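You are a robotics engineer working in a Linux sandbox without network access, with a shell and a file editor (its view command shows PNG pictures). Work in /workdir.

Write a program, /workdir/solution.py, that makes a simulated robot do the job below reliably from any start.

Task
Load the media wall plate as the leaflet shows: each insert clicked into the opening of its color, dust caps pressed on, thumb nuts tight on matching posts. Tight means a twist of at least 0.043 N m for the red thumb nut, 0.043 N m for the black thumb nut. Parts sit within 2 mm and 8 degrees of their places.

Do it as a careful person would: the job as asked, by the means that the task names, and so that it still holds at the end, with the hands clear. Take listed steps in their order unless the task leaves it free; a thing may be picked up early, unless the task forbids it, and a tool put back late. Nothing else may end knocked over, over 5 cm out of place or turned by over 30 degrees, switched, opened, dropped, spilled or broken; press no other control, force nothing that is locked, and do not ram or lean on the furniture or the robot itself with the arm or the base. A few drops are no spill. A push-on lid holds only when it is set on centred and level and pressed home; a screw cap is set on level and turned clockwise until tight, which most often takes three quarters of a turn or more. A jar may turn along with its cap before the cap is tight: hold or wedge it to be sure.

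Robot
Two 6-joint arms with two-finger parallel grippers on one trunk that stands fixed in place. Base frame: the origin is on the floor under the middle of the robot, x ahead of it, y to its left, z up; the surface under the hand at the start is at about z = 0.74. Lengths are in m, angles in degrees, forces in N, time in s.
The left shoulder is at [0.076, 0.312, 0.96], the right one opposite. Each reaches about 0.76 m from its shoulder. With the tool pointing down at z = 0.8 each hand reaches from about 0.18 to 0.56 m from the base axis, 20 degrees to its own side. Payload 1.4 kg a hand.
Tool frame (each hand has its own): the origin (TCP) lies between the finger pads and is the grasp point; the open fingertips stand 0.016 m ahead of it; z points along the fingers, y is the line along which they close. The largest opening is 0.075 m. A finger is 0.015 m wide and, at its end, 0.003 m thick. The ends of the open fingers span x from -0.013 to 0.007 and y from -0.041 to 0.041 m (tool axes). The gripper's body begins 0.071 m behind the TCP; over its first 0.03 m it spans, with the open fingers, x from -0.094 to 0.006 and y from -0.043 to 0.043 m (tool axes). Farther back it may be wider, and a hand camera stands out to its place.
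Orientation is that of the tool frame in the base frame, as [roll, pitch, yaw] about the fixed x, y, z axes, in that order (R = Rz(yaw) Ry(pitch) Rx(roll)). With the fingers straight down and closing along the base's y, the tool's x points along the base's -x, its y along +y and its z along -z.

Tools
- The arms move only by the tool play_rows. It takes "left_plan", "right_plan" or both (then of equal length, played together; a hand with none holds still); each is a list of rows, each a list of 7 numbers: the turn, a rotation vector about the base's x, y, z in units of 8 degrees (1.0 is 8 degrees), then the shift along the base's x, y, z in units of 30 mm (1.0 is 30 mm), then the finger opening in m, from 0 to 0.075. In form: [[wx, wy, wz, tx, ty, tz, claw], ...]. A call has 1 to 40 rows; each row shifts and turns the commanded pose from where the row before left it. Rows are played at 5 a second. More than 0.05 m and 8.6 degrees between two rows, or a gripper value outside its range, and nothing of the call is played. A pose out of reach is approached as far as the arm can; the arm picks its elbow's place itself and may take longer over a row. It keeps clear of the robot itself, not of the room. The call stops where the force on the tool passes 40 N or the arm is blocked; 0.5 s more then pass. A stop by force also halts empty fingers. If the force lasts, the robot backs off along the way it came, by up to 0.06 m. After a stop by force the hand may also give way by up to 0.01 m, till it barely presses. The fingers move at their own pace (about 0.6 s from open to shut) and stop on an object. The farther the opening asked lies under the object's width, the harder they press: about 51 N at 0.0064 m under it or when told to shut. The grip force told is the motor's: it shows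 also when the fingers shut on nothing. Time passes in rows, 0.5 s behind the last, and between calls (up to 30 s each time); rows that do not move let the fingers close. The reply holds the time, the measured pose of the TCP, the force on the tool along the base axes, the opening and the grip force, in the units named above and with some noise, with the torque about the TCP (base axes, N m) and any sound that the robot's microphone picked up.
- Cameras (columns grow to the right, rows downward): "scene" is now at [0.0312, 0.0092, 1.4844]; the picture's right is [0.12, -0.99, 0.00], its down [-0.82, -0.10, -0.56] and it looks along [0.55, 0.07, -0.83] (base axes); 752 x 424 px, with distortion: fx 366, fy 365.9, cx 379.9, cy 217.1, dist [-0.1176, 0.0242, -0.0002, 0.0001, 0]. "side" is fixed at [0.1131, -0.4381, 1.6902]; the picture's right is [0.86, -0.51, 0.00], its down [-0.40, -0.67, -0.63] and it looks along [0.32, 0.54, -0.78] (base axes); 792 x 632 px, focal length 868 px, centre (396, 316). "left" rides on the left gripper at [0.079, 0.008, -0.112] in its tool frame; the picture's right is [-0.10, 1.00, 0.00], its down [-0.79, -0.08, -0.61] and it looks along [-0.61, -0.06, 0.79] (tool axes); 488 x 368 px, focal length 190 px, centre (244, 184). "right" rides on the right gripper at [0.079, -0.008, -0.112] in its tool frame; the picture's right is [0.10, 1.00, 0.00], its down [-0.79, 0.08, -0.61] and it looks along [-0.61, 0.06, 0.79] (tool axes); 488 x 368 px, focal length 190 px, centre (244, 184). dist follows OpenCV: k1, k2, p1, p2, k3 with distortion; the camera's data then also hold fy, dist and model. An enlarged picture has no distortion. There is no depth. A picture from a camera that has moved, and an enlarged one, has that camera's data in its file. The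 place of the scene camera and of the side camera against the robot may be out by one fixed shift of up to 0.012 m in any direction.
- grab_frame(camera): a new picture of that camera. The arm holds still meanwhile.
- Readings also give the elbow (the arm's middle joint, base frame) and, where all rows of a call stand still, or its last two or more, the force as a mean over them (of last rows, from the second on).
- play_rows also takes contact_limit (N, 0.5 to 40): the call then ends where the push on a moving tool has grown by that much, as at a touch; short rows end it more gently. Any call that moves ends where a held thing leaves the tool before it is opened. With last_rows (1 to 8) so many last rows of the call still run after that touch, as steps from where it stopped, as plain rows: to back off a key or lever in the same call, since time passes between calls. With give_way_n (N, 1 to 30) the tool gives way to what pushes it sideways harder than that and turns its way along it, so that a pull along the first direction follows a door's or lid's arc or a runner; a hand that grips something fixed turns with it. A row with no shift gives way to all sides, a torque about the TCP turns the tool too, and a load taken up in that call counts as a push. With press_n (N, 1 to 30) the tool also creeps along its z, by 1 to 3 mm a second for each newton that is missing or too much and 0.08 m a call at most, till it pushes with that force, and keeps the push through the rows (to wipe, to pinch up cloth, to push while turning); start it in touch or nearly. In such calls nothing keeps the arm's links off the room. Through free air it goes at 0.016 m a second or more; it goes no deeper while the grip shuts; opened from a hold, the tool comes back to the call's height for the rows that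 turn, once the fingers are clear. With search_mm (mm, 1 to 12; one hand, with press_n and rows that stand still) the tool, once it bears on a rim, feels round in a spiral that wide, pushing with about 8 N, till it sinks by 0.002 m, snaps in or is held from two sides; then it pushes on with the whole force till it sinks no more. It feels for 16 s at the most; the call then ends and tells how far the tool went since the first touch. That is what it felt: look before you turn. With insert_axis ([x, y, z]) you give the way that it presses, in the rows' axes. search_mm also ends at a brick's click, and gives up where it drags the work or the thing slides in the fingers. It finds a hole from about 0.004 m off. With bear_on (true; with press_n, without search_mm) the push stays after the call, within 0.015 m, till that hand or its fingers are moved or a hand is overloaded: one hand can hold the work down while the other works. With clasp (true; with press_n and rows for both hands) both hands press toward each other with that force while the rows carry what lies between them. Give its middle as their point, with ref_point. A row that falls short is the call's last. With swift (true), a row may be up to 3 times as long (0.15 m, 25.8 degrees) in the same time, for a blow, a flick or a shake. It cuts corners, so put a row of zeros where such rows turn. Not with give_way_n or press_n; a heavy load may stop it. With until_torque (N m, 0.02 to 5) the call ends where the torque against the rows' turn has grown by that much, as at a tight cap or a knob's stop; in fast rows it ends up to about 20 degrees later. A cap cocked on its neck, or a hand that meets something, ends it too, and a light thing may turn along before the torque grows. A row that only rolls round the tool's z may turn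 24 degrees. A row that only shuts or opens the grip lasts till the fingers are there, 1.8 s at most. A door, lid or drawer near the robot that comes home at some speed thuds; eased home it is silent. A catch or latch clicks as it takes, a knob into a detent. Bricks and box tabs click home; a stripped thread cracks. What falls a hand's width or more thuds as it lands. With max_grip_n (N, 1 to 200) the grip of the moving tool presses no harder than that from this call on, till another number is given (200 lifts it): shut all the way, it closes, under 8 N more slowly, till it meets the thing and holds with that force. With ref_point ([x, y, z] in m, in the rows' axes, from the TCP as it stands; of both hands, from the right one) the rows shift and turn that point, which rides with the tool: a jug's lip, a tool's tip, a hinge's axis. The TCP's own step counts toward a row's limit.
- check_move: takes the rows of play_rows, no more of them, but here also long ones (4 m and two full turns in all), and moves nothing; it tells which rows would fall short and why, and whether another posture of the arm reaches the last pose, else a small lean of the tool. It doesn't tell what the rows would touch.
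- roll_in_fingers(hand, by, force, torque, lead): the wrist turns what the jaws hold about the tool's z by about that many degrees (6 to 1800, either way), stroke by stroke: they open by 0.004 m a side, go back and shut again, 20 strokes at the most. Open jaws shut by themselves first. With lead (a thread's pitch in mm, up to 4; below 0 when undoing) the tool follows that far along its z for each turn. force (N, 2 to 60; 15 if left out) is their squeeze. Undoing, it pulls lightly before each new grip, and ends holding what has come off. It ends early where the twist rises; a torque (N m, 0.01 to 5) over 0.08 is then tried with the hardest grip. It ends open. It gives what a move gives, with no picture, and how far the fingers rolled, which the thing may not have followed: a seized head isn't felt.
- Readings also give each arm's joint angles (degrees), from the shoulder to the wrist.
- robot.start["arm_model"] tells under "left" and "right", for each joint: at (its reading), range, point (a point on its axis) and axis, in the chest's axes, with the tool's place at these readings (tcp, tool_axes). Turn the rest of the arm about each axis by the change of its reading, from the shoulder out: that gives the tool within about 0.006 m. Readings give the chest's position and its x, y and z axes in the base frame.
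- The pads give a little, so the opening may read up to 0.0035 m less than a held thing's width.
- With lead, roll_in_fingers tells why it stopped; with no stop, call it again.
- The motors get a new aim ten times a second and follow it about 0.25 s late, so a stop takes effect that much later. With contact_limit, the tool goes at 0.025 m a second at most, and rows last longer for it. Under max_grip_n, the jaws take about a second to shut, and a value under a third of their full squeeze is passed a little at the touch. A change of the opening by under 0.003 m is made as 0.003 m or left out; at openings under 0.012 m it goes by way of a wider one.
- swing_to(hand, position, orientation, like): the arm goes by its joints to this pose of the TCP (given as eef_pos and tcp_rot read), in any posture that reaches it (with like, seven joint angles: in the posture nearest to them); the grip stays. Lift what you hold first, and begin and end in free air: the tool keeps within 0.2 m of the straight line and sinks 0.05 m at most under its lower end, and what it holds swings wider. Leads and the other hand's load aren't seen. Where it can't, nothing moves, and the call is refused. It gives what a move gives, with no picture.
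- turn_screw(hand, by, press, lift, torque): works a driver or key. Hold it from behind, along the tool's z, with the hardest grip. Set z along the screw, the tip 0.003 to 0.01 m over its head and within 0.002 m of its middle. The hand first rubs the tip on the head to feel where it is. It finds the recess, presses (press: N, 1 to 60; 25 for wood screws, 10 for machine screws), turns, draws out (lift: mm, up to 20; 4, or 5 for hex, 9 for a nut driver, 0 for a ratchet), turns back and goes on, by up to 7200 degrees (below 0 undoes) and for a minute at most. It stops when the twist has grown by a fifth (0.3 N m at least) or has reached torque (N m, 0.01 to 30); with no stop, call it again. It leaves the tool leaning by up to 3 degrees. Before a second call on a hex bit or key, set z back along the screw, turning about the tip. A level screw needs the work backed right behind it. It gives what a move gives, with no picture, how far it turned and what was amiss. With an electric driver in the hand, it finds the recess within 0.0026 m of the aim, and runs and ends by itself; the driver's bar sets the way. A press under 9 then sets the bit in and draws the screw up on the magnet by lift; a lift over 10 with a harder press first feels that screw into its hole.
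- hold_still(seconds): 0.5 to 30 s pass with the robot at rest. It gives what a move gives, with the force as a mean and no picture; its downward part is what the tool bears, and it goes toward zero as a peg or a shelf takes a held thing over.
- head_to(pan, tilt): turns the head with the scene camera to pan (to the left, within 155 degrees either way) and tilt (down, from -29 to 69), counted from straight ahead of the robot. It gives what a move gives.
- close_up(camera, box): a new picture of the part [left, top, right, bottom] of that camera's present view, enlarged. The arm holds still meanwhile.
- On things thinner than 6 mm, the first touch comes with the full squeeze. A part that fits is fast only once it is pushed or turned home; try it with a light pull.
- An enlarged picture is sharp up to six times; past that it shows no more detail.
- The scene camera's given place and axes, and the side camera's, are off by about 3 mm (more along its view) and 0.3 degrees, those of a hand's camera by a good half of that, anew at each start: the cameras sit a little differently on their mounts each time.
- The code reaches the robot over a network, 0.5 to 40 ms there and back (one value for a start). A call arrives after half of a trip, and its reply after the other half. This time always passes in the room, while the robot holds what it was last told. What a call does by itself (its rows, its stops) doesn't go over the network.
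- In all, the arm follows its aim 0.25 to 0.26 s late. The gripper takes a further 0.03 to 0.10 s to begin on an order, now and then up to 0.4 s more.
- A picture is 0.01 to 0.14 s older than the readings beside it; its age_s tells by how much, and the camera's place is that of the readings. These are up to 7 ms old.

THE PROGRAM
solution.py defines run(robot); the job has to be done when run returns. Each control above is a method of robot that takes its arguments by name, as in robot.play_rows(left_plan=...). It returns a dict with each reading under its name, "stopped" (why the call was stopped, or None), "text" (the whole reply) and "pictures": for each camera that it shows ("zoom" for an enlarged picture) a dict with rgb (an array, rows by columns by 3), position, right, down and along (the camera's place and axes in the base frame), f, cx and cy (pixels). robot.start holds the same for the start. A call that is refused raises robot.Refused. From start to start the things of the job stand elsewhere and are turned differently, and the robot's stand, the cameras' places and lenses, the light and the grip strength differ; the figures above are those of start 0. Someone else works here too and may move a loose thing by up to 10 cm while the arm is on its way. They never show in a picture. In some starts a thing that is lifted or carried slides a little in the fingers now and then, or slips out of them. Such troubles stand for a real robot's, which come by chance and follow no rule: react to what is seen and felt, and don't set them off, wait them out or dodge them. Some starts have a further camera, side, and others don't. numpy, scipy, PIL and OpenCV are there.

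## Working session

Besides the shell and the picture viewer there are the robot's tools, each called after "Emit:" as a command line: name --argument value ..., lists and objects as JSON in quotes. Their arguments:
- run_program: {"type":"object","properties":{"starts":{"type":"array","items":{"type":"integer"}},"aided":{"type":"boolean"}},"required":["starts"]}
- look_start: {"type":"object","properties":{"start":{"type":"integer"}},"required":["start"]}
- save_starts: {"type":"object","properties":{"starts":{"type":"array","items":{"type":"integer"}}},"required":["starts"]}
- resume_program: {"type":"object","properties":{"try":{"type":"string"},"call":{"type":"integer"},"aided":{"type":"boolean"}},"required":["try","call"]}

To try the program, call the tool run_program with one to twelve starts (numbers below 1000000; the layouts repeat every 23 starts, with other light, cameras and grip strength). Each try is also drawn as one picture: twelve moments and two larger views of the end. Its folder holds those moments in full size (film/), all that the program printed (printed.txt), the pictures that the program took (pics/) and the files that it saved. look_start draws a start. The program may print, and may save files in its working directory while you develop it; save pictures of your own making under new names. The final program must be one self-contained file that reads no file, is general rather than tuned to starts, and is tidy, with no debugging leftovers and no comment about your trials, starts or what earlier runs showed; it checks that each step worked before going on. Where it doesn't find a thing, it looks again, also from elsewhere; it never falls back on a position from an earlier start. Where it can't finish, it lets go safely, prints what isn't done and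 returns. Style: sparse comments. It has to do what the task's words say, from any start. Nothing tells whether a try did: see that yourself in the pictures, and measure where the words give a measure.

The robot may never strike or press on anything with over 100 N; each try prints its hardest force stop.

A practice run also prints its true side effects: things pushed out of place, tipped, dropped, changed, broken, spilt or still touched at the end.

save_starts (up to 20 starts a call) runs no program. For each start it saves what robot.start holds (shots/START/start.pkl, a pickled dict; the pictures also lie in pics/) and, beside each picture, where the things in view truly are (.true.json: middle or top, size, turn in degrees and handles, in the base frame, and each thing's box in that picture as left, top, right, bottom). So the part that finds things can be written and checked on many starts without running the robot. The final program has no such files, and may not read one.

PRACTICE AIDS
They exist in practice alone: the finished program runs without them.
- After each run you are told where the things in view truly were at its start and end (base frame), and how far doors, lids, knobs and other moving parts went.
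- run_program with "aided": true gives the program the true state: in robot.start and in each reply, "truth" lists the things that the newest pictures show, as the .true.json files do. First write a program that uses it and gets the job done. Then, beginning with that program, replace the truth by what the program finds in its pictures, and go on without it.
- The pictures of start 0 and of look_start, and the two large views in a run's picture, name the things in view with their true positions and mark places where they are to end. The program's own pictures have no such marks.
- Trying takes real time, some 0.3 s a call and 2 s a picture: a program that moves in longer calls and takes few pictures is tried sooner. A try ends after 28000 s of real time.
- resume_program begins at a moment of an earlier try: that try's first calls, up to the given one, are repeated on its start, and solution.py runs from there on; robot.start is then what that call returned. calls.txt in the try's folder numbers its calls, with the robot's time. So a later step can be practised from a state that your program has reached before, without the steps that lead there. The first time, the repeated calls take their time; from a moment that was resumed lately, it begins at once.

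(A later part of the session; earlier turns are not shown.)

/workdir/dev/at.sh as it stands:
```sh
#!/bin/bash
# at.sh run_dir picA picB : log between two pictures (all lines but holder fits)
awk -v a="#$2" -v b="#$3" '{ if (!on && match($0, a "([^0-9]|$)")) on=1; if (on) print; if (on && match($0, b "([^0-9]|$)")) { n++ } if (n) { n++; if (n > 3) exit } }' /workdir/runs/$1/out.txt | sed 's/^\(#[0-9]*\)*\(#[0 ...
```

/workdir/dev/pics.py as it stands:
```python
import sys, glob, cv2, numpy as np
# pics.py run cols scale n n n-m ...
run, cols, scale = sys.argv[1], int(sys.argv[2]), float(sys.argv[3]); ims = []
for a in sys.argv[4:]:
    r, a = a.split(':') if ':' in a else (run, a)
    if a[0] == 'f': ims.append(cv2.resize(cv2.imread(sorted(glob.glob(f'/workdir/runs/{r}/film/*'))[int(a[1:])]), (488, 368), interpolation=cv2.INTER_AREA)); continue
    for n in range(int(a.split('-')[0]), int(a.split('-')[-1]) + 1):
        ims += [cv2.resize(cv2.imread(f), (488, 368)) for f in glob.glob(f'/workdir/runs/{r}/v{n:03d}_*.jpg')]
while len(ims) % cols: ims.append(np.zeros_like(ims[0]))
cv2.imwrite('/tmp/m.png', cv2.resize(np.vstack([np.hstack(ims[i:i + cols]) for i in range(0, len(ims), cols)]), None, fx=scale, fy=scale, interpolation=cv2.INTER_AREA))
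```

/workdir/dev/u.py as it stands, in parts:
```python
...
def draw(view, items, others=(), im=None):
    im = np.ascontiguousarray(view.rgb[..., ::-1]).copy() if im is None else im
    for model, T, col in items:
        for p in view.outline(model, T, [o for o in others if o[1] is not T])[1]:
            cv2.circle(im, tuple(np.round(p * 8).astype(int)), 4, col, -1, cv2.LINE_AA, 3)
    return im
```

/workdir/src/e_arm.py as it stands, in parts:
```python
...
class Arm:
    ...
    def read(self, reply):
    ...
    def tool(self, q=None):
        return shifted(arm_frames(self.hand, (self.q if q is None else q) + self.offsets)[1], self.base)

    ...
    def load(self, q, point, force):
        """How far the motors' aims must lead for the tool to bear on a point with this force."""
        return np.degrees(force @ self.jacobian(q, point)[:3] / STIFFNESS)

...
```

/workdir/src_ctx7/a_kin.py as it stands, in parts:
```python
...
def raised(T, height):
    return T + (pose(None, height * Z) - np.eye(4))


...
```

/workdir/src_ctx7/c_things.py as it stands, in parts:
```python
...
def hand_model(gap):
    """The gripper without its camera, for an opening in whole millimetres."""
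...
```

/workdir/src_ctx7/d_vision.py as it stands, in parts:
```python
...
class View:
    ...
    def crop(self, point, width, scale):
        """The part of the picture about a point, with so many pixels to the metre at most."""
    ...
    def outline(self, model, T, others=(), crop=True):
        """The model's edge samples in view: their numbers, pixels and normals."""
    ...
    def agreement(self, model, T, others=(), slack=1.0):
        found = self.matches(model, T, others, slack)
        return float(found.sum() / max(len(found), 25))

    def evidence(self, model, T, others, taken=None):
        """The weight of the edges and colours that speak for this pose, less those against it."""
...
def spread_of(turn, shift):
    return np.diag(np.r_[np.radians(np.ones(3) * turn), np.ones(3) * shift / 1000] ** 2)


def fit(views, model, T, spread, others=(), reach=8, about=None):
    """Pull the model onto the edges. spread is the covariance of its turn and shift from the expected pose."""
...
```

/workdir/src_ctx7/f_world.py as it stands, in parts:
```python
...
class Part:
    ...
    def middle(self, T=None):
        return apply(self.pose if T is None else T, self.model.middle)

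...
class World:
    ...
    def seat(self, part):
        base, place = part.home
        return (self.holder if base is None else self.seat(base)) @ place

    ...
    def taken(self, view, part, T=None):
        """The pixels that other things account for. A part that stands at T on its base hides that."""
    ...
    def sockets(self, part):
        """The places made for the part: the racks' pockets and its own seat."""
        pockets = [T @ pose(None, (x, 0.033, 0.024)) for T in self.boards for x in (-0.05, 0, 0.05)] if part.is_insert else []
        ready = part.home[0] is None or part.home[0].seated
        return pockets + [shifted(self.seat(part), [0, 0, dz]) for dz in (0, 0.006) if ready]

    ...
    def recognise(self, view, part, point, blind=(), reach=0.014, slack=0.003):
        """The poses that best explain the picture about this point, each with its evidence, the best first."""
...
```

```bash
cd /workdir && dev/at.sh 029_start5 1 112 | cut -c1-150
```

```text
#2 inspect [156, 154, 134, 101, 95] 156 True [1.9 -1.1 -0.7 -1.0 -2.4 -1.6] err [3.1 1.0 -0.7] tilt 91/90
 grasp right -14/20/0 w 46.9 spare 5 cost 3.26 exact 
 sight 0.68 67 [0.7 1.2 1.1 2.4 -0.6 1.3] depth 0.2
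#3 sight 0.61 58 [0.3 -0.1 0.4 -0.4 -1.8 -0.5] depth -0.3
#5 gripped [-0.3 0.8 0.6 -0.9 1.0 -1.8] gap 46.1 of 46.9 [-2.5 -0.5 0.3]
 sight 0.58 174 [-0.3 1.0 0.0 0.9 0.4 -0.7] depth -1.0
#6 to -30/20/0 [390.0 0.0 748.4] False
 put [0.8 0.1 -0.5 1.6 -2.2 -3.0] [-0.9 0.4 7.3]
red speaker post 131
#7 inspect [200, 194, 72, 47, 17] 200 True [-0.6 -3.1 0.6 0.9 -2.2 -1.3] err [2.0 3.1 3.4] tilt 92/90
 grasp right 60/50/0 w 21.5 spare 5 cost 1.29 exact 
 sight 0.5 118 [0.2 -0.5 0.3 -1.4 -0.4 -4.8] depth -3.9
#8 sight 0.57 126 [0.2 0.2 0.1 2.0 1.0 0.0] depth -0.9
#9 sight 0.49 102 [0.7 -0.5 0.4 -2.1 0.9 -0.3] depth 0.9
#10 gripped [0.6 1.6 -1.0 -1.1 -0.4 0.0] gap 20.4 of 21.5 [0.6 -0.2 -0.7]
 sight 0.61 86 [-0.7 0.4 0.3 0.3 0.1 -0.7] depth -0.7
#11 to -84/-41/0 [567.3 -70.7 782.4] True
#12 attempt 0.8 172
#13 sight 0.75 121 [-0.3 -0.1 -0.1 0.3 -0.1 -0.6] depth -0.7
#14 align [-2.4 -0.3 0.0] over 0.8 [-0.7 -0.4 -0.2] [0.8 0.3 0.6] true [-0.1 -2.1 19.6] tilt 0
#15 sight 0.79 124 [0.1 -0.0 -0.3 0.4 0.0 -0.6] depth -0.7
#16 align [1.6 0.1 0.0] over 3.3 [0.6 -0.3 -0.1] [1.6 0.0 -0.7] true [0.4 2.8 21.6] tilt 1
#17 align [-0.3 0.4 0.0] over 8.2 [0.2 0.0 -0.0] [-4.5 -0.2 0.3] true [-0.6 2.9 26.6] tilt 1
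#18 sight 0.78 115 [0.2 -0.1 0.2 0.0 -0.2 -0.2] depth -0.2
#19 over seat [-1.8 -0.2 0.1 -0.2 -2.6 13.6] [-0.2 0.1 0.5] true [-0.2 -3.1 12.6] tilt 1
#20 sight 0.78 113 [0.2 0.0 -0.1 0.1 -0.0 -0.1] depth -0.2
#21 align [-0.1 1.3 0.0] over 0.7 [-0.8 1.4 0.4] [-4.0 -0.3 0.8] true [0.2 0.8 7.6] tilt 2
#22 sight 0.75 109 [0.3 -0.5 -0.0 0.2 -0.1 -0.5] depth -0.5
#23 align [0.1 0.1 0.0] over -1.4 [-0.9 0.5 0.6] [1.4 -0.1 -1.2] true [1.1 -0.2 6.6] tilt 1
#24 align [-2.3 -0.7 0.0] over 6.9 [-1.0 0.4 0.6] [-0.8 -0.2 -1.1] true [1.2 0.8 14.6] tilt 1
#25 align [-0.8 -1.1 0.0] over 9.5 [-0.4 -0.0 0.5] [1.3 -0.1 -0.4] true [1.4 2.7 16.6] tilt 1
#26 align [-0.8 -0.9 0.0] over 3.7 [-0.9 0.0 0.9] [-1.0 0.0 -0.9] true [1.2 0.8 10.6] tilt 1
#27 align [0.3 0.4 0.0] over -0.4 [-1.5 0.6 1.0] [-4.3 -0.1 0.6] true [0.2 0.8 6.6] tilt 1
#28 align [0.8 -0.5 0.0] over 3.4 [-0.2 0.1 1.7] [-0.8 -0.1 -0.9] true [1.3 1.7 10.6] tilt 1
#29 sight 0.74 112 [0.2 0.0 -0.0 0.3 -0.1 -0.5] depth -0.6
#30 over seat [-1.0 0.1 1.9 1.4 0.3 9.6] [0.5 0.4 2.0] true [1.2 0.8 8.6] tilt 1
 stir 1.5 [-1.4 -0.7 -1.6]
 stir 2.1 [2.4 0.4 -7.5]
#31 sight 0.75 112 [-0.1 0.5 0.1 -0.1 0.2 0.6] depth 0.6
#32 over seat [-0.9 0.9 1.8 0.2 1.9 11.0] [-3.2 -0.3 0.2] true [0.3 1.8 9.6] tilt 1
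 attempt 2.6 301
#33 sight 0.73 98 [-0.0 0.1 -0.0 -0.1 0.0 0.2] depth 0.3
#34 align [0.8 1.4 0.0] over 5.5 [-0.7 0.4 0.2] [-1.5 0.2 -1.1] true [1.5 3.7 12.6] tilt 0
#35 sight 0.73 116 [0.1 -0.6 -0.1 0.3 0.1 -0.8] depth -0.8
#36 align [-0.6 -0.4 0.0] over 5.8 [-0.8 -1.1 0.7] [-1.0 -0.1 -0.8] true [2.3 1.7 13.6] tilt 1
#37 align [-0.1 0.3 0.0] over 3.4 [-0.8 -0.8 1.1] [-0.8 -0.1 -1.0] true [2.3 1.7 10.6] tilt 0
#38 sight 0.75 115 [-0.1 0.3 0.0 0.4 0.0 -0.5] depth -0.6
#39 over seat [-1.3 -0.5 1.0 2.2 1.1 10.0] [-4.2 -0.1 0.7] true [2.3 1.7 9.6] tilt 1
 stir 1.5 [-0.9 -3.0 -1.3]
 stir 2.1 [2.5 -1.8 -0.9]
 stir 2.7 [3.5 -2.2 -0.9]
 stir 3.2 [4.0 2.0 -8.4]
#40 sight 0.77 112 [0.0 -0.1 0.1 0.4 -0.1 -0.6] depth -0.7
#41 over seat [-2.0 -0.4 1.0 0.5 0.4 7.0] [-3.6 -0.3 -0.2] true [0.2 0.8 6.6] tilt 1
 attempt -0.8 346
#42 sight 0.74 122 [0.1 0.1 -0.2 -0.0 0.2 0.2] depth 0.2
#43 align [-1.0 -1.4 0.0] over 25.5 [1.8 0.5 2.3] [-2.6 -0.1 -0.6] true [-0.1 7.9 33.5] tilt 2
#44 sight 0.79 117 [-0.1 -0.0 0.2 0.3 -0.1 -0.6] depth -0.7
#45 align [-3.9 -0.5 0.0] over 8.9 [-0.7 1.3 1.8] [-3.7 -0.3 0.4] true [-0.9 -0.1 16.6] tilt 1
 > stopped in row 12 (right hand): the arm was blocked; the commanded pose is now the measured one
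 TROUBLE stopped in row 12 (right hand): the arm was blocked; the commanded pose is now the measured one
 put [0.3 -1.2 0.7 -5.2 -1.1 0.1] [-0.8 -0.7 5.0]
red speaker post 415
#47 inspect [208, 207, 104, 22, 16] 208 True [0.4 -1.0 -0.7 -1.6 -0.8 -1.8] err [1.7 -0.3 -1.3] tilt 91/90
 grasp right 1/50/0 w 21.5 spare 5 cost 1.30 exact 
 sight 0.51 117 [1.1 -2.0 0.4 -3.7 2.9 -4.6] depth -2.5
#48 sight 0.59 131 [-0.6 1.8 0.6 2.9 -0.4 -2.2] depth -3.3
#49 sight 0.52 95 [1.2 -0.1 0.6 -0.5 -1.6 -2.8] depth -2.1
#50 gripped [-1.2 -0.1 0.6 -1.6 1.3 -1.1] gap 20.2 of 21.5 [0.8 0.7 -0.3]
 sight 0.54 81 [0.6 0.5 -0.4 0.2 -0.1 -0.1] depth -0.2
#51 to -85/-39/0 [567.7 -70.7 782.4] True
#52 attempt 0.8 473
#53 sight 0.75 108 [0.4 -0.6 0.7 -0.7 -0.2 1.0] depth 1.2
#54 align [-0.1 -3.7 0.0] over 5.3 [-0.9 -1.8 -1.0] [0.2 0.1 0.0] true [3.4 2.5 23.6] tilt 2
#55 sight 0.77 110 [0.0 -0.2 -0.0 -0.4 -0.1 0.4] depth 0.6
#56 align [0.5 -0.2 0.0] over 0.5 [-0.1 -0.7 0.0] [0.5 -0.1 0.3] true [0.3 0.7 18.6] tilt 1
#57 align [-1.8 -0.3 0.0] over 2.4 [-0.4 -0.6 0.1] [3.4 0.5 -0.7] true [0.2 -0.3 20.6] tilt 1
#58 align [-0.9 -0.3 0.0] over 1.4 [0.2 -0.5 -0.1] [3.6 0.2 -1.1] true [0.2 -0.3 19.6] tilt 2
#59 align [-0.4 -0.3 0.0] over 4.4 [0.3 -0.5 -0.6] [2.4 0.2 -0.9] true [0.3 1.7 22.6] tilt 2
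#60 sight 0.71 101 [-0.1 0.1 -0.0 -0.2 0.0 0.3] depth 0.3
#61 over seat [-0.8 -0.5 -0.6 0.5 -3.5 13.8] [-3.0 -0.1 0.2] true [0.9 -3.3 12.6] tilt 1
#62 sight 0.69 108 [0.3 -0.2 -0.1 -0.3 -0.2 0.2] depth 0.4
#63 align [-0.5 -0.3 0.0] over 4.6 [0.5 0.5 0.5] [-0.4 0.2 0.6] true [1.3 1.6 12.6] tilt 2
#64 sight 0.69 97 [-0.1 -0.2 -0.2 -0.2 0.1 0.2] depth 0.3
#65 align [-0.4 -0.8 0.0] over 1.3 [-0.2 0.2 -0.1] [1.5 0.1 -0.8] true [1.2 0.7 9.6] tilt 1
#66 align [-0.5 -0.7 0.0] over 0.8 [0.1 0.4 -0.2] [3.4 0.0 -1.1] true [1.2 0.7 8.6] tilt 2
#67 align [-0.5 -0.1 0.0] over 6.2 [1.2 0.9 0.3] [-1.1 -0.1 0.5] true [1.3 1.6 13.6] tilt 3
#68 sight 0.67 96 [0.3 0.0 -0.2 -0.0 -0.0 0.0] depth 0.0
#69 over seat [0.5 0.9 0.6 1.0 -0.8 8.9] [-1.7 -0.1 3.0] true [1.2 -0.3 8.6] tilt 2
 stir 1.5 [-0.8 -1.0 -0.1]
 stir 2.1 [1.7 -0.4 -3.0]
 stir 2.7 [3.6 2.0 -5.8]
#70 sight 0.75 107 [-0.3 0.4 0.7 -0.3 -0.0 0.8] depth 0.8
#71 over seat [0.7 1.2 -0.2 0.4 -0.6 2.4] [0.0 0.7 -0.5] true [0.2 -0.3 1.6] tilt 2
 can press: lever 152 lowest -3.6
red speaker post 581
#73 inspect [78, 77, -3, -5, -17] 78 True [-2.4 -1.5 0.2 -0.6 -1.3 -1.4] err [0.5 0.4 -0.9] tilt 2/0
 grasp right 5/29/0 w 16.8 spare 5 cost 0.22 exact started
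 sight 0.57 122 [-0.3 -0.4 0.7 -3.2 1.6 -2.9] depth -1.3
#74 sight 0.62 110 [0.6 0.4 0.3 2.8 1.0 2.1] depth 0.8
#75 sight 0.6 134 [0.1 0.1 -0.2 0.8 -0.1 -1.0] depth -1.2
#76 gripped [-0.5 0.0 -0.3 5.7 -1.9 1.6] gap 16.1 of 16.8 [-1.5 -0.9 0.2]
#77 push 10 False [-1.6 0.1 -0.3 1.2 0.1 -0.2] [0.7 1.1 4.5]
 push 14 False [-1.6 0.1 -0.4 1.8 -0.2 -0.5] [-0.7 0.5 4.4]
 push 17 False [-1.3 0.2 -0.5 2.8 0.0 -0.5] [1.7 0.9 4.7]
 push 20 False [-1.0 0.4 -0.1 -1.4 -1.1 -0.2] [1.2 0.3 4.8]
 push 23 False [-1.1 0.3 -0.3 2.2 -0.9 -0.9] [0.6 -0.5 3.5]
 push 26 False [-1.5 -0.0 -0.4 2.5 -0.0 -0.8] [-4.2 -1.2 2.1]
 push 29 False [-1.7 0.1 -0.1 -1.9 -0.8 -1.2] [0.7 -1.3 6.6]
 push 32 False [-1.4 0.0 -0.5 3.0 -0.0 -0.4] [1.8 1.8 5.9]
 push 36 False [-1.3 0.1 -0.1 -0.8 -1.8 1.6] [-0.7 -1.6 0.2]
 > stopped in row 6 (right hand): the arm was blocked (hand on something outside); the commanded pose is now the measured one
 push 42 False [-1.1 0.3 -0.1 -0.6 -2.9 -4.2] [-2.9 -2.0 2.2]
#78 sight 0.59 62 [0.1 0.0 -0.6 -0.3 0.2 -0.2] depth -0.0
#79 over seat [-0.6 -0.2 0.1 0.1 0.2 0.3] [-3.4 -2.3 2.9] true [0.2 -0.3 0.6] tilt 1
 > heard: snap
red speaker post 637
#81 inspect [69, 68, 0, -8, -49] 69 True [-0.9 -0.6 -0.0 2.5 0.6 -0.6] err [0.3 0.4 -0.9] tilt 2/0
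 grasp right 6/29/-1 w 16.8 spare 5 cost 1.22 exact started
 sight 0.62 132 [0.4 -0.4 0.9 -3.1 1.2 -2.6] depth -1.2
#82 sight 0.6 106 [0.6 0.3 0.6 2.0 0.4 1.8] depth 0.9
#83 sight 0.62 137 [-0.2 -0.0 -0.5 0.6 -0.2 -0.7] depth -0.9
#84 gripped [-0.2 -0.5 -0.7 -0.7 0.5 -0.3] gap 16.1 of 16.8 [1.1 0.3 2.0]
#85 push 10 False [-1.4 -1.0 -0.5 1.8 0.4 -0.3] [-2.7 -1.2 2.9]
 push 14 False [-1.3 -1.0 -0.6 2.1 0.4 -0.6] [-3.6 -2.2 3.0]
 push 17 False [-1.6 -1.2 -0.8 4.6 0.7 -0.0] [-3.4 -2.3 -0.1]
 push 20 False [-1.4 -0.8 -0.5 -0.1 0.3 0.7] [1.1 0.4 4.1]
 push 23 False [-1.3 -0.8 -0.5 0.5 -0.4 0.2] [0.1 -1.1 2.2]
 push 26 False [-1.5 -1.1 -0.8 4.2 1.0 0.0] [-4.9 -2.3 -0.9]
 push 29 False [-1.8 -0.7 -0.5 -0.8 -0.5 -0.4] [-4.0 -4.7 1.5]
 push 32 False [-1.6 -1.0 -0.9 4.5 1.1 0.6] [-1.0 0.6 4.0]
 > stopped in row 6 (right hand): the arm was blocked; the commanded pose is now the measured one
 push 36 False [-1.2 -0.4 -0.5 0.7 0.3 -0.8] [-2.5 -2.9 7.4]
 > stopped in row 6 (right hand): the arm was blocked; the commanded pose is now the measured one
 push 42 False [-2.4 -0.7 -0.5 0.7 -2.6 -5.3] [-0.6 -1.1 2.6]
#86 sight 0.6 102 [-0.2 -0.5 -0.2 0.5 0.2 -0.6] depth -0.7
#87 over seat [-1.3 -0.4 -0.1 -0.1 0.2 -0.1] [-3.7 -3.0 3.9] true [0.2 -0.3 0.6] tilt 0
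red speaker post 691
#90 inspect [94, 93, -26, -32, -35] 94 True [0.2 -1.8 -0.2 2.4 0.7 -0.5] err [0.3 1.3 -1.3] tilt 2/0
 grasp right 95/48/1 w 21.5 spare 5 cost 1.45 exact started
 sight 0.52 116 [1.1 -0.7 -0.5 -0.2 -4.7 -2.0] depth -1.9
#91 sight 0.54 89 [-0.3 -0.9 -0.4 -2.0 -0.5 -1.5] depth -0.5
#92 sight 0.52 74 [-0.6 -0.1 -0.2 2.3 1.9 1.7] depth 0.5
#93 gripped [0.5 -0.3 -0.4 -3.2 -1.1 -3.3] gap 19.7 of 21.5 [-4.2 0.2 -0.3]
#94 push 10 False [0.3 -0.4 0.5 -0.3 0.4 -0.5] [0.4 0.9 3.7]
 push 14 False [-0.1 -0.5 0.5 0.1 1.7 -0.6] [1.5 1.6 5.1]
 push 17 False [0.1 -0.6 0.4 -0.2 -0.0 -2.1] [-3.0 0.1 3.8]
 push 20 False [0.1 -0.4 0.5 0.2 0.5 -1.0] [-4.7 0.6 1.0]
 push 23 False [-0.6 -0.5 0.6 -1.2 -0.4 -1.8] [-6.2 -1.0 2.4]
 push 26 False [0.4 -0.7 0.4 0.6 0.2 -1.6] [-4.7 1.5 0.0]
 push 29 False [0.2 -0.6 0.6 -1.7 -1.0 -1.1] [-5.0 -0.9 0.6]
 push 32 False [-0.0 -0.8 0.4 1.1 0.9 -2.0] [-1.5 2.4 4.5]
 push 36 False [0.3 -0.6 0.6 -2.1 0.0 -0.4] [-0.8 -1.2 0.5]
 > stopped in row 6 (right hand): the arm was blocked; the commanded pose is now the measured one
 push 42 False [0.5 -0.9 0.7 -1.7 -3.5 -8.0] [-6.1 -1.4 0.7]
#95 sight 0.64 102 [0.2 -0.4 1.1 -0.7 0.5 -0.7] depth -0.3
#96 over seat [0.3 -0.4 -0.4 -0.1 0.0 -0.0] [-4.6 -0.6 2.0] true [0.2 -0.3 0.6] tilt 0
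red speaker post 753
#98 inspect [71, 62, 0, 0, -8] 71 True [-1.8 -0.7 0.5 3.1 -1.6 0.5] err [0.4 0.3 -1.0] tilt 2/0
 grasp left 6/60/-1 w 17.0 spare 3 cost 0.66 (np.float64(54.245712577204735), np.float64(3.189567109495039)) started
 sight 0.64 100 [-0.7 -1.7 0.1 -3.5 -1.8 -2.3] depth -1.1
#99 sight 0.56 48 [0.4 0.4 -0.3 2.9 -0.3 -2.2] depth -3.1
#100 sight 0.47 58 [-1.4 -0.1 -0.3 -1.5 0.7 -0.8] depth -0.1
#101 gripped [1.0 0.6 0.6 -0.5 0.0 -0.8] gap 16.3 of 17.0 [0.9 0.0 1.1]
 sight 0.4 26 [-0.4 0.7 -0.0 0.6 0.1 0.1] depth -0.2
#102 to -150/-29/0 [390.0 0.0 750.8] False
 > stopped in row 9 (left hand): the held thing left the tool; the commanded pose is now the measured one
 TROUBLE stopped in row 9 (left hand): the held thing left the tool; the commanded pose is now the measured one
red speaker post 811
#104 inspect [64, 61, 0, -8, -30] 64 True [-0.3 -1.1 -0.2 0.2 0.6 -0.0] err [0.6 -0.0 -0.9] tilt 2/0
 grasp right -3/19/-1 w 16.8 spare 5 cost 0.18 exact started
 sight 0.56 122 [0.9 0.2 1.3 -1.7 -1.6 -1.0] depth -0.4
#105 sight 0.55 129 [0.1 0.5 0.1 0.3 0.5 0.3] depth 0.1
#106 sight 0.54 126 [-0.2 0.1 -0.2 0.5 0.7 -0.4] depth -0.6
#107 gripped [0.5 -0.6 0.0 1.0 -2.0 1.2] gap 16.3 of 16.8 [-1.9 -0.7 0.1]
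#108 push 10 False [-2.1 -1.3 -0.9 -0.2 -0.2 -1.4] [0.2 -0.2 3.3]
 push 14 False [-2.1 -1.2 -0.7 -1.2 -1.3 -1.6] [-0.5 -0.2 2.7]
 push 17 False [-1.6 -1.1 -0.7 0.6 -0.5 -1.8] [0.5 1.2 2.3]
 push 20 False [-1.6 -0.9 -0.3 -3.0 -1.6 -1.2] [2.1 -1.0 5.4]
 push 23 False [-0.9 -0.5 -0.4 -1.1 -1.8 -2.0] [2.4 0.7 3.7]
 push 26 False [-1.9 -1.2 -0.5 -1.2 -1.8 -1.9] [-5.9 -4.3 1.1]
 push 29 False [-1.9 -0.9 -0.4 -2.6 -1.9 -2.0] [-1.1 -0.9 5.5]
 push 32 False [-1.9 -1.1 -0.4 -2.2 -2.6 -1.6] [-1.2 -2.5 0.5]
 push 36 False [-1.7 -0.9 -0.5 -1.3 -1.2 -1.7] [-4.6 -2.9 0.6]
 > stopped in row 5 (right hand): the arm was blocked; the commanded pose is now the measured one
 push 42 False [-2.4 -1.0 -0.3 -2.4 -2.8 -4.3] [-3.9 -2.7 2.1]
#109 sight 0.56 108 [-0.2 -0.3 -0.1 -0.4 0.1 -1.0] depth -0.7
#110 over seat [-1.8 -0.8 -0.4 0.0 0.2 -0.5] [-4.5 -3.1 2.4] true [-0.1 -0.3 0.6] tilt 0
red thumb nut 888
#112 inspect [88, 88, 84, 80, 61] 88 True [0.3 0.0 -7.4 0.9 -0.1 0.1] err [0.4 0.4 0.2] tilt 0/0
 odds 31
 grasp right 83/50/0 w 16.1 spare 5 cost 0.12 exact 
```

```bash
cd /workdir && python3 - <<'E'
import pickle,numpy as np
np.set_printoptions(precision=1,suppress=True)
for n in (14,24,45,77,94):
    d=pickle.load(open(f'runs/029_start5/v{n:03d}.pkl','rb'))[7]
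    print(n,d['arms'][1][0])
E
dev/at.sh 029_start16 1 100 | cut -c1-150
```

```text
14 [ 9.  69.9 48.  54.4 47.3 94.3]
24 [ 8.7 71.3 46.5 54.5 46.  93.6]
45 [ 8.8 79.3 30.5 63.2 45.6 92.2]
77 [27.4 52.2 71.2 24.1 99.  19.9]
94 [ 13.9  65.   50.3  49.   39.  -77.2]
#2 inspect [170, 170, 119, 56, 55] 170 True [0.1 -0.2 -0.2 1.0 -0.9 0.2] err [0.2 0.8 1.4] tilt 90/90
 grasp right -14/50/0 w 46.9 spare 5 cost 2.61 exact 
 sight 0.54 138 [0.1 0.1 -0.3 1.8 0.3 -0.4] depth -1.0
#3 sight 0.52 120 [-0.2 -0.3 0.3 -1.3 0.8 -1.0] depth -0.2
#4 sight 0.53 89 [0.1 -0.2 0.1 0.1 -0.1 -0.2] depth -0.2
#5 gripped [0.1 0.1 0.3 0.4 -0.2 -0.3] gap 46.0 of 46.9 [0.4 -0.0 1.2]
 sight 0.51 109 [-0.4 0.3 -1.0 1.0 0.7 1.5] depth 0.9
#6 to 149/-30/-1 [390.0 -0.0 751.6] False
 put [-0.3 0.0 -0.1 2.4 1.0 -1.9] [-3.5 -3.2 3.9]
red speaker post 127
#7 inspect [195, 186, 182, 63, 28] 195 True [-0.6 -0.6 -10.7 -2.3 -1.8 0.7] err [0.6 0.1 2.2] tilt 90/90
 grasp left 59/-30/0 w 16.8 spare 5 cost 1.39 exact 
 sight 0.67 165 [0.5 -0.4 -0.6 1.8 0.1 -2.1] depth -2.7
#8 sight 0.71 178 [-0.2 0.0 0.2 3.2 0.1 -1.1] depth -2.4
#9 sight 0.72 186 [-0.2 -0.1 0.0 0.3 0.3 0.7] depth 0.5
#10 gripped [-0.1 -1.2 -0.4 -0.6 -0.6 -0.7] gap 16.0 of 16.8 [-1.9 1.2 0.6]
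 sight 0.68 166 [0.2 0.3 -0.0 0.2 -0.1 0.4] depth 0.2
#11 to 3/62/0 [613.5 -35.7 782.4] True
#12 attempt 0.8 172
#13 sight 0.58 123 [-0.1 0.5 0.1 0.1 -0.2 0.5] depth 0.5
#14 align [-0.2 0.6 0.0] over 2.7 [0.1 -0.4 -0.1] [-0.3 0.4 0.5] true [0.3 0.5 21.6] tilt 0
#15 sight 0.56 90 [0.2 0.7 -0.2 1.0 0.1 0.4] depth -0.2
#16 over seat [1.3 -0.7 0.1 2.1 1.8 12.4] [0.0 0.2 0.6] true [-1.8 -1.4 12.6] tilt 1
#17 sight 0.54 95 [0.0 -0.2 0.3 0.2 0.0 0.2] depth 0.1
#18 align [0.2 0.8 0.0] over 3.5 [0.1 0.3 0.3] [-0.6 0.5 0.4] true [0.3 0.5 12.6] tilt 0
#19 sight 0.51 88 [0.1 -1.4 -0.4 -0.3 -0.0 0.8] depth 0.9
#20 align [0.7 -0.8 0.0] over 2.0 [-1.1 0.6 0.1] [-1.1 0.7 0.5] true [1.2 -0.6 10.6] tilt 0
#21 align [0.5 -0.0 0.0] over 1.6 [-1.0 0.2 0.1] [1.5 -1.2 -1.2] true [0.2 -0.5 10.6] tilt 0
#22 sight 0.51 76 [0.2 -0.5 0.4 -0.6 -0.1 1.1] depth 1.3
#23 over seat [-2.5 -0.1 -0.7 -1.7 0.9 7.7] [-0.5 0.8 2.5] true [0.2 -0.5 8.6] tilt 0
 stir 1.5 [0.5 1.3 -0.5]
 stir 2.1 [0.4 2.7 -0.9]
 stir 2.7 [0.2 2.0 -1.2]
 stir 3.2 [-0.3 -3.0 -1.5]
#24 sight 0.5 60 [-0.4 1.9 -0.4 -0.1 -0.0 0.2] depth 0.2
#25 over seat [-1.4 2.0 0.1 0.1 -0.0 6.3] [-0.8 0.9 -0.1] true [0.3 0.5 4.6] tilt 0
 attempt 2.6 226
#26 TROUBLE the plate is not where it stood
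 put [-0.3 0.8 0.0 1.8 1.7 -0.8] [-0.1 0.0 2.6]
red speaker post 252
#27 inspect [200, 199, 199, 62, 24] 200 True [-0.2 -0.2 0.6 -0.7 1.7 -0.3] err [0.3 -0.2 2.5] tilt 90/90
 grasp left 59/-30/0 w 16.8 spare 5 cost 1.38 exact 
 sight 0.66 165 [0.2 -0.4 -0.6 1.5 0.3 -2.3] depth -2.7
#28 sight 0.69 177 [-0.2 0.1 0.2 3.0 0.0 -0.8] depth -2.1
#29 sight 0.7 181 [-0.4 0.0 -0.0 0.8 1.4 0.6] depth 0.1
#30 gripped [0.6 0.1 0.0 0.3 -0.4 -0.5] gap 16.0 of 16.8 [0.5 0.1 1.0]
 sight 0.68 163 [0.5 0.2 -0.5 -0.3 -0.1 0.2] depth 0.3
#31 to 3/60/1 [613.4 -35.8 782.4] True
#32 attempt 0.8 304
#33 sight 0.61 125 [0.1 0.4 1.0 0.0 -0.2 0.6] depth 0.5
#34 align [-0.0 1.3 0.0] over 2.5 [0.0 -0.8 -0.5] [-0.6 0.1 0.6] true [0.3 0.5 21.6] tilt 1
#35 sight 0.57 118 [0.2 -0.4 0.3 -0.3 -0.1 0.1] depth 0.3
#36 align [0.4 0.2 0.0] over 2.7 [-0.2 -0.3 -0.5] [1.7 -1.6 -0.7] true [1.3 0.4 21.6] tilt 0
#37 sight 0.51 94 [0.4 0.4 0.2 0.2 0.0 0.2] depth 0.1
#38 over seat [0.5 -0.8 -0.9 1.7 1.7 14.5] [-0.9 0.5 0.6] true [-0.9 -1.5 14.6] tilt 1
#39 sight 0.52 92 [0.3 -0.2 0.2 0.2 0.1 0.1] depth -0.1
#40 align [0.2 1.4 0.0] over 4.8 [-0.4 -0.4 -0.5] [-0.1 0.1 0.3] true [0.3 0.5 13.6] tilt 0
#41 sight 0.5 86 [0.5 0.1 -0.2 0.1 0.1 0.4] depth 0.3
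#42 align [-0.0 1.1 0.0] over 2.1 [-0.2 0.2 -0.7] [0.1 -0.6 0.1] true [-0.8 -0.5 10.6] tilt 0
#43 align [0.5 -0.1 0.0] over 2.0 [-0.2 1.5 0.0] [2.0 -1.7 -1.1] true [0.2 -0.5 10.6] tilt 1
#44 sight 0.46 79 [0.2 0.2 0.0 -0.1 -0.2 0.1] depth 0.2
#45 over seat [-0.5 0.7 1.4 1.4 0.7 9.8] [-0.2 0.7 2.4] true [0.2 -0.5 8.6] tilt 1
 stir 1.5 [0.4 1.6 -0.6]
 stir 2.1 [0.4 2.6 -0.9]
 stir 2.7 [-0.1 2.4 -1.5]
 stir 3.2 [-0.1 -3.0 -2.6]
#46 sight 0.42 50 [-0.1 -0.3 -1.1 -0.2 0.1 0.4] depth 0.4
#47 over seat [-0.2 0.8 2.7 2.2 -0.1 3.0] [-0.4 1.0 0.0] true [0.3 0.5 1.6] tilt 2
 can press: lever 131 lowest 3.4
red speaker post 365
#49 inspect [65, -39, -42, -52, -55] 65 True [3.5 1.9 -178.5 0.9 1.6 -6.1] err [-0.3 0.1 -0.6] tilt 1/0
 grasp right 5/39/0 w 16.8 spare 5 cost 0.32 exact started
 sight 0.64 133 [0.1 -0.1 0.7 -1.1 2.2 -1.0] depth -0.5
#50 sight 0.7 145 [0.3 -0.0 0.3 1.1 1.0 0.1] depth -0.3
#51 sight 0.66 114 [0.4 -0.3 0.1 0.1 -0.8 -0.8] depth -0.8
#52 gripped [-0.1 0.2 -0.1 1.6 -0.5 0.6] gap 16.0 of 16.8 [-0.8 -0.8 1.0]
#53 push 10 False [-1.1 -0.7 0.5 1.0 -0.7 0.5] [-0.9 -0.6 4.8]
 push 14 False [-1.1 -0.7 0.5 1.1 -0.7 0.4] [-1.2 -1.0 5.2]
 push 17 False [-1.2 -0.8 0.2 3.9 0.1 0.3] [-3.5 -1.9 3.1]
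 > heard: snap
 push 20 True [-1.3 -0.4 0.7 -0.5 -0.9 -0.4] [-1.7 -1.8 6.9]
#54 sight 0.56 74 [0.0 -0.4 -0.1 -0.6 0.2 0.0] depth 0.4
#55 over seat [-0.7 -0.7 0.5 0.2 -0.3 0.4] [-1.9 -1.0 1.1] true [0.3 0.5 0.6] tilt 0
red thumb nut 417
#58 inspect [34, 31, 30, 25, 21] 34 True [122.0 -8.7 24.5 -1.3 5.9 12.1] err [-1.6 -0.4 1.7] tilt 76/90
 odds 0
 grasp right -12/24/5 w 17.0 spare 3 cost 2.83 (np.float64(4.769853604559339), np.float64(1.6945438510039488)) 
#64 gripped [-0.6 0.5 0.1 1.1 0.2 0.2] gap 14.0 of 17.0 [2.7 0.6 -0.5]
 sight 0.21 32 odds 18 [-0.3 -2.0 -0.6 1.6 -0.1 1.7] depth 0.7
#65 TROUBLE it is not where it should be
 put [0.0 0.4 -0.0 1.9 0.3 -0.8] [-1.1 -1.9 4.6]
red thumb nut 470
#66 inspect [112, 112, 78, 75, 65] 112 True [0.3 1.0 -0.1 0.8 1.7 0.1] err [0.5 -0.5 1.9] tilt 89/90
 odds 36
 grasp left 41/-20/0 w 16.1 spare 5 cost 0.70 exact 
 sight 0.44 101 odds 36 [-0.2 0.7 -1.0 1.1 1.8 -1.5] depth -1.9
#67 sight 0.42 94 odds 36 [0.4 0.2 -0.1 0.9 -1.1 -2.2] depth -2.3
#68 sight 0.43 91 odds 36 [-0.0 0.2 -0.6 0.3 1.1 -0.7] depth -0.8
#69 gripped [0.0 0.0 -0.3 -0.1 0.4 -0.5] gap 14.0 of 16.1 [1.1 -1.1 3.1]
 sight 0.44 80 odds 36 [-0.1 -0.3 -0.0 0.9 -0.1 -0.8] depth -1.1
#70 to -27/70/0 [613.4 -35.8 801.9] True
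#71 attempt 0.8 530
#72 sight 0.53 91 odds 36 [-0.2 -0.7 0.4 0.3 -0.2 0.1] depth -0.1
#73 align [-0.3 1.0 0.0] over 6.8 [-1.5 1.1 -0.4] [-0.4 0.4 1.0] true [0.3 1.5 18.1] tilt 2
#74 sight 0.45 82 odds 36 [-0.1 0.6 -0.0 0.6 -0.2 -0.4] depth -0.6
#75 align [-0.7 0.2 0.0] over 3.4 [-0.8 0.4 0.1] [-0.5 0.5 0.8] true [0.3 0.5 15.1] tilt 1
#76 align [-0.6 -0.4 0.0] over 3.7 [-0.3 0.7 0.4] [-0.5 0.6 0.7] true [1.3 0.4 15.1] tilt 1
#77 align [-0.4 -0.5 0.0] over 3.1 [-0.4 0.6 0.8] [-0.9 0.3 0.9] true [1.3 0.4 14.1] tilt 1
#78 sight 0.45 60 odds 36 [-0.0 -0.9 -0.0 0.4 -0.1 -0.4] depth -0.5
#79 over seat [-0.3 1.2 1.0 1.3 0.6 8.4] [0.6 -0.1 1.7] true [0.2 -0.5 8.1] tilt 1
 stir 1.5 [-0.4 2.3 -2.7]
#80 sight 0.44 63 odds 36 [0.1 0.9 -0.4 0.1 -0.0 -0.0] depth -0.1
#81 over seat [0.5 -0.3 1.3 1.0 0.1 6.9] [-0.9 0.3 0.2] true [0.2 -0.5 6.1] tilt 0
red thumb nut 570
#84 inspect [0, 0, 0, 0, -7] 0 False False False
 TROUBLE it is not where it was seen
red thumb nut 582
#87 inspect [0, 0, 0, 0, -8] 0 False False False
 TROUBLE it is not where it was seen
red thumb nut 617
#90 inspect [0, 0, 0, 0, -7] 0 False False False
 TROUBLE it is not where it was seen
red thumb nut 654
#93 inspect [19, 18, -1, -13, -17] 18 False [-106.9 -35.6 -105.2 379.8 221.3 -59.2] err [249.2 -372.8 -60.9] tilt 90/0
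 TROUBLE it is not where it was seen
red thumb nut 688
#96 inspect [19, 19, -11, -15, -15] 14 False [-108.1 -34.1 -106.5 378.7 221.2 -58.7] err [248.9 -371.9 -60.5] tilt 90/0
 TROUBLE it is not where it was seen
red thumb nut 723
#99 inspect [16, 16, 1, -9, -11] 30 True [-108.4 -33.5 -106.8 378.4 220.1 -58.3] err [247.6 -371.7 -60.8] tilt 90/0
 odds -15
 TROUBLE the fingers cannot get at it
END real 849 cpu 152
```

```bash
cd /workdir && grep -n -A22 '^#81' runs/029_start16/out.txt | cut -c1-170; python3 dev/pics.py 029_start16 3 0.75 25 26 81-87
```

```text
178:#81   over seat [ 0.5 -0.3  1.3  1.   0.1  6.9] [-0.9  0.3  0.2] true [ 0.2 -0.5  6.1] tilt 0
179-red thumb nut 570
180-   register 0 0.78 [-0.1 -0.1  0.3  3.3  2.7  5.1]
181-#82   register 1 0.74 [ 0.  -0.   0.1 -0.8 -1.4 -0.3]
182-#83#84   inspect [0, 0, 0, 0, -7] 0 False False False
183-   TROUBLE it is not where it was seen
184-red thumb nut 582
185-survey holder [589.4   9.1 780. ] boards [ 538.2 -199. ] [538.7 267.5] leaflet True
186-   register 0 0.81 [ 0.1 -0.1  0.3  1.9 -0.2  2.6]
187-#85   register 1 0.74 [-0.2  0.1 -0.3 -1.  -1.1 -0.5]
188-#86#87   inspect [0, 0, 0, 0, -8] 0 False False False
189-   TROUBLE it is not where it was seen
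190-red thumb nut 617
191-survey holder [589.4   9.1 780. ] boards [ 538.2 -199. ] [538.6 267.5] leaflet True
192-   register 0 0.81 [ 0.  -0.1  0.3  2.  -0.5  2.6]
193-#88   register 1 0.74 [-0.1  0.1  0.  -1.7 -0.7 -0.3]
194-#89#90   inspect [0, 0, 0, 0, -7] 0 False False False
195-   TROUBLE it is not where it was seen
196-red thumb nut 654
197-survey holder [589.4   9.1 780. ] boards [ 538.2 -199. ] [538.7 267.5] leaflet True
198-   register 0 0.76 [-0.2  0.  -0.2  1.4 -1.5  2.7]
199-#91   register 1 0.72 [-0.1  0.1 -0.  -1.2 -1.  -0.6]
200-#92#93   inspect [19, 18, -1, -13, -17] 18 False [-106.9  -35.6 -105.2  379.8  221.3  -59.2] err [ 249.2 -372.8  -60.9] tilt 90/0
```

View /tmp/m.png

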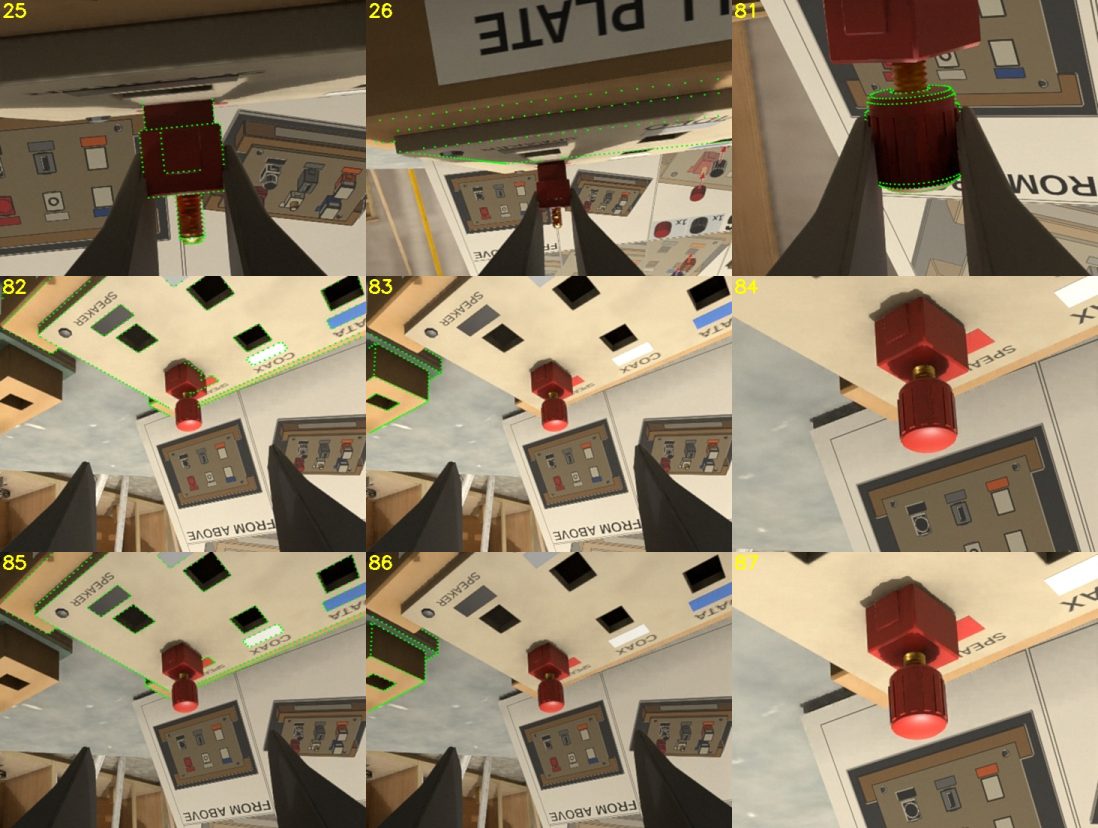

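```bash
cd /workdir && cat dev/u.py | head -40; cat dev/nutfit.py | head -40
```

```text
import pickle, glob, json, sys, time
for f in sorted(glob.glob('/workdir/src/[a-i]_*.py')): exec(compile(open(f).read(), f, 'exec'))
np.set_printoptions(precision=3, suppress=True, linewidth=200)
def stack(ims, cols):
    H = max(i.shape[0] for i in ims); W = max(i.shape[1] for i in ims)
    ims = [cv2.copyMakeBorder(i, 0, H - i.shape[0] + 2, 0, W - i.shape[1] + 2, cv2.BORDER_CONSTANT) for i in ims]
    while len(ims) % cols: ims.append(np.zeros_like(ims[0]))
    return np.vstack([np.hstack(ims[i:i + cols]) for i in range(0, len(ims), cols)])
def draw(view, items, others=(), im=None):
    im = np.ascontiguousarray(view.rgb[..., ::-1]).copy() if im is None else im
    for model, T, col in items:
        for p in view.outline(model, T, [o for o in others if o[1] is not T])[1]:
            cv2.circle(im, tuple(np.round(p * 8).astype(int)), 4, col, -1, cv2.LINE_AA, 3)
    return im
exec(open('/workdir/dev/u.py').read())
import re
def load(run, n):
    d = pickle.load(open(f'/workdir/runs/{run}/v{n:03d}.pkl', 'rb')); rgb = cv2.imdecode(d[0], 1)
    return View({'rgb': rgb, 'f': d[1], 'cx': d[2][0] + .5, 'cy': d[2][1] + .5}, d[3], d[4], True), d[5], d[6]
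def entries(runs, part):
    """(run, n, kind, line) of the pictures taken for parts matching the pattern"""
    for d in sorted(glob.glob(f'/workdir/runs/{runs}')):
        name, prev = '', ''; run = d.split('/')[-1]
        for l in open(d + '/out.txt'):
            m = re.match(r'^(#\d+)+', l); pics = [int(x) for x in re.findall(r'#(\d+)', m.group(0))] if m else []
            if m: l = l[m.end():]
            for n in pics:
                kind = glob.glob(f'{d}/v{n:03d}_*.jpg')[0].split('_')[-1][:-4]
                if re.search(part, name): yield run, n, kind, name, (l if kind == 'inspect' else prev).strip(), l.strip()
            m = re.match(r'^((?:\w+ ){2,3})(\d+)$', l)
            if m: name = m.group(1)
            prev = l
```

```bash
cd /workdir && cat > dev/replay.py <<'E'
exec(open('/workdir/dev/nutfit.py').read())
def say(*a): pass
def restore(run, n):
    """view, world, state of a debug picture"""
    view, Ts, others = load(run, n); st = pickle.load(open(f'/workdir/runs/{run}/v{n:03d}.pkl', 'rb'))[7]
    w = World(); w.holder, w.boards, w.leaflet = st['holder'], st['boards'], st['leaflet']
    for p, T, s in zip(w.parts, st['poses'], st['seated']): p.pose, p.seated = T, s
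    return view, w, st, Ts, others
E
cat > /tmp/t.py <<'E'
exec(open('/workdir/dev/replay.py').read())
view,w,st,Ts,others=restore('029_start16',84)
for p in w.parts: print(p.name, None if p.pose is None else (p.middle()*1000).round(), p.seated)
print(w.leaflet)
part=w.parts[8]; q,tool,gap,_,_=st['arms'][0]; print(view.eye, tool[:3,3], st['arms'][1][1][:3,3])
print('seat',part.middle(w.seat(part)))
T=raised(w.seat(part),0.006)
for o in w.others(part):
    print(o[1][:3,3], len(view.outline(part.model,T,[o])[0]), len(view.outline(part.model,T,[])[0]))
E
python3 /tmp/t.py
```

```text
blue data jack [572. 219. 782.] False
orange data jack [571. 269. 782.] False
white coax coupler [ 570. -199.  778.] False
grey video coupler [569. 319. 783.] False
red speaker post [613. -36. 782.] True
black speaker post [ 511. -129.  760.] False
dust cap [641. 297. 746.] False
dust cap [482. 376. 746.] False
red thumb nut [615. -36. 813.] False
black thumb nut [ 484. -206.  760.] False
[[-0.017  1.    -0.     0.699]
 [-1.    -0.017 -0.001  0.061]
 [-0.001  0.     1.     0.74 ]
 [ 0.     0.     0.     1.   ]]
[0.449 0.065 0.908] [ 0.562 -0.006  0.875] [ 0.202 -0.472  0.972]
seat [ 0.613 -0.036  0.802]
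[0.59  0.009 0.78 ] 156 156
[0.699 0.061 0.74 ] 156 156
[ 0.538 -0.201  0.751] 156 156
[0.539 0.268 0.752] 156 156
[0.572 0.219 0.775] 156 156
[0.571 0.269 0.775] 156 156
[ 0.57  -0.199  0.775] 156 156
[0.569 0.319 0.775] 156 156
[ 0.613 -0.036  0.78 ] 156 156
[ 0.509 -0.128  0.76 ] 156 156
[0.641 0.297 0.752] 156 156
[0.482 0.376 0.751] 156 156
[ 0.484 -0.206  0.752] 156 156
```

```bash
cd /workdir && cat >> /tmp/t.py <<'E'
blind=[(hand_model(round(1000*gap)),tool)]
r=w.recognise(view,part,part.middle(),blind,slack=0.004)
for e,H in r: print(round(e),1000*part.middle(H))
fine=view.crop(part.middle(),0.11,4500)
oth=w.others(part)+blind
for S in w.sockets(part)+[part.pose]:
    H=fit([fine],part.model,S,spread_of(3,1.6),oth,4)
    print(1000*part.middle(H), fine.evidence(part.model,H,oth), fine.evidence(part.model,H,oth,w.taken(fine,part,H)), fine.agreement(part.model,H,oth))
m=w.taken(fine,part,H)
im=draw(fine,[(part.model,H,(0,255,0))],oth); im2=im.copy(); im2[m]//=3
cv2.imwrite('/tmp/m.png',np.hstack([im,im2]))
E
python3 /tmp/t.py | tail -14
```

```text
0 [673.376 -93.177 748.05 ]
0 [673.376 -93.177 748.05 ]
0 [673.36  -93.165 748.15 ]
0 [673.36  -93.165 748.15 ]
-7 [615.251 -36.71  807.115]
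-21 [613.576 -35.689 800.43 ]
-28 [655.869 -63.705 784.977]
-31 [657.043 -62.021 785.215]
-31 [651.041 -57.423 788.601]
-34 [650.4   -57.896 788.781]
-48 [615.183 -36.735 812.743]
[614.899 -36.656 800.883] 7.746629707226045 -26.23214722880265 0.15147011131758492
[615.256 -36.713 807.113] 88.34206955374376 -7.160368249490673 0.6133393243056873
[615.009 -36.618 812.806] -9.801977514490583 -48.04063324658064 0.1604548890283908
```

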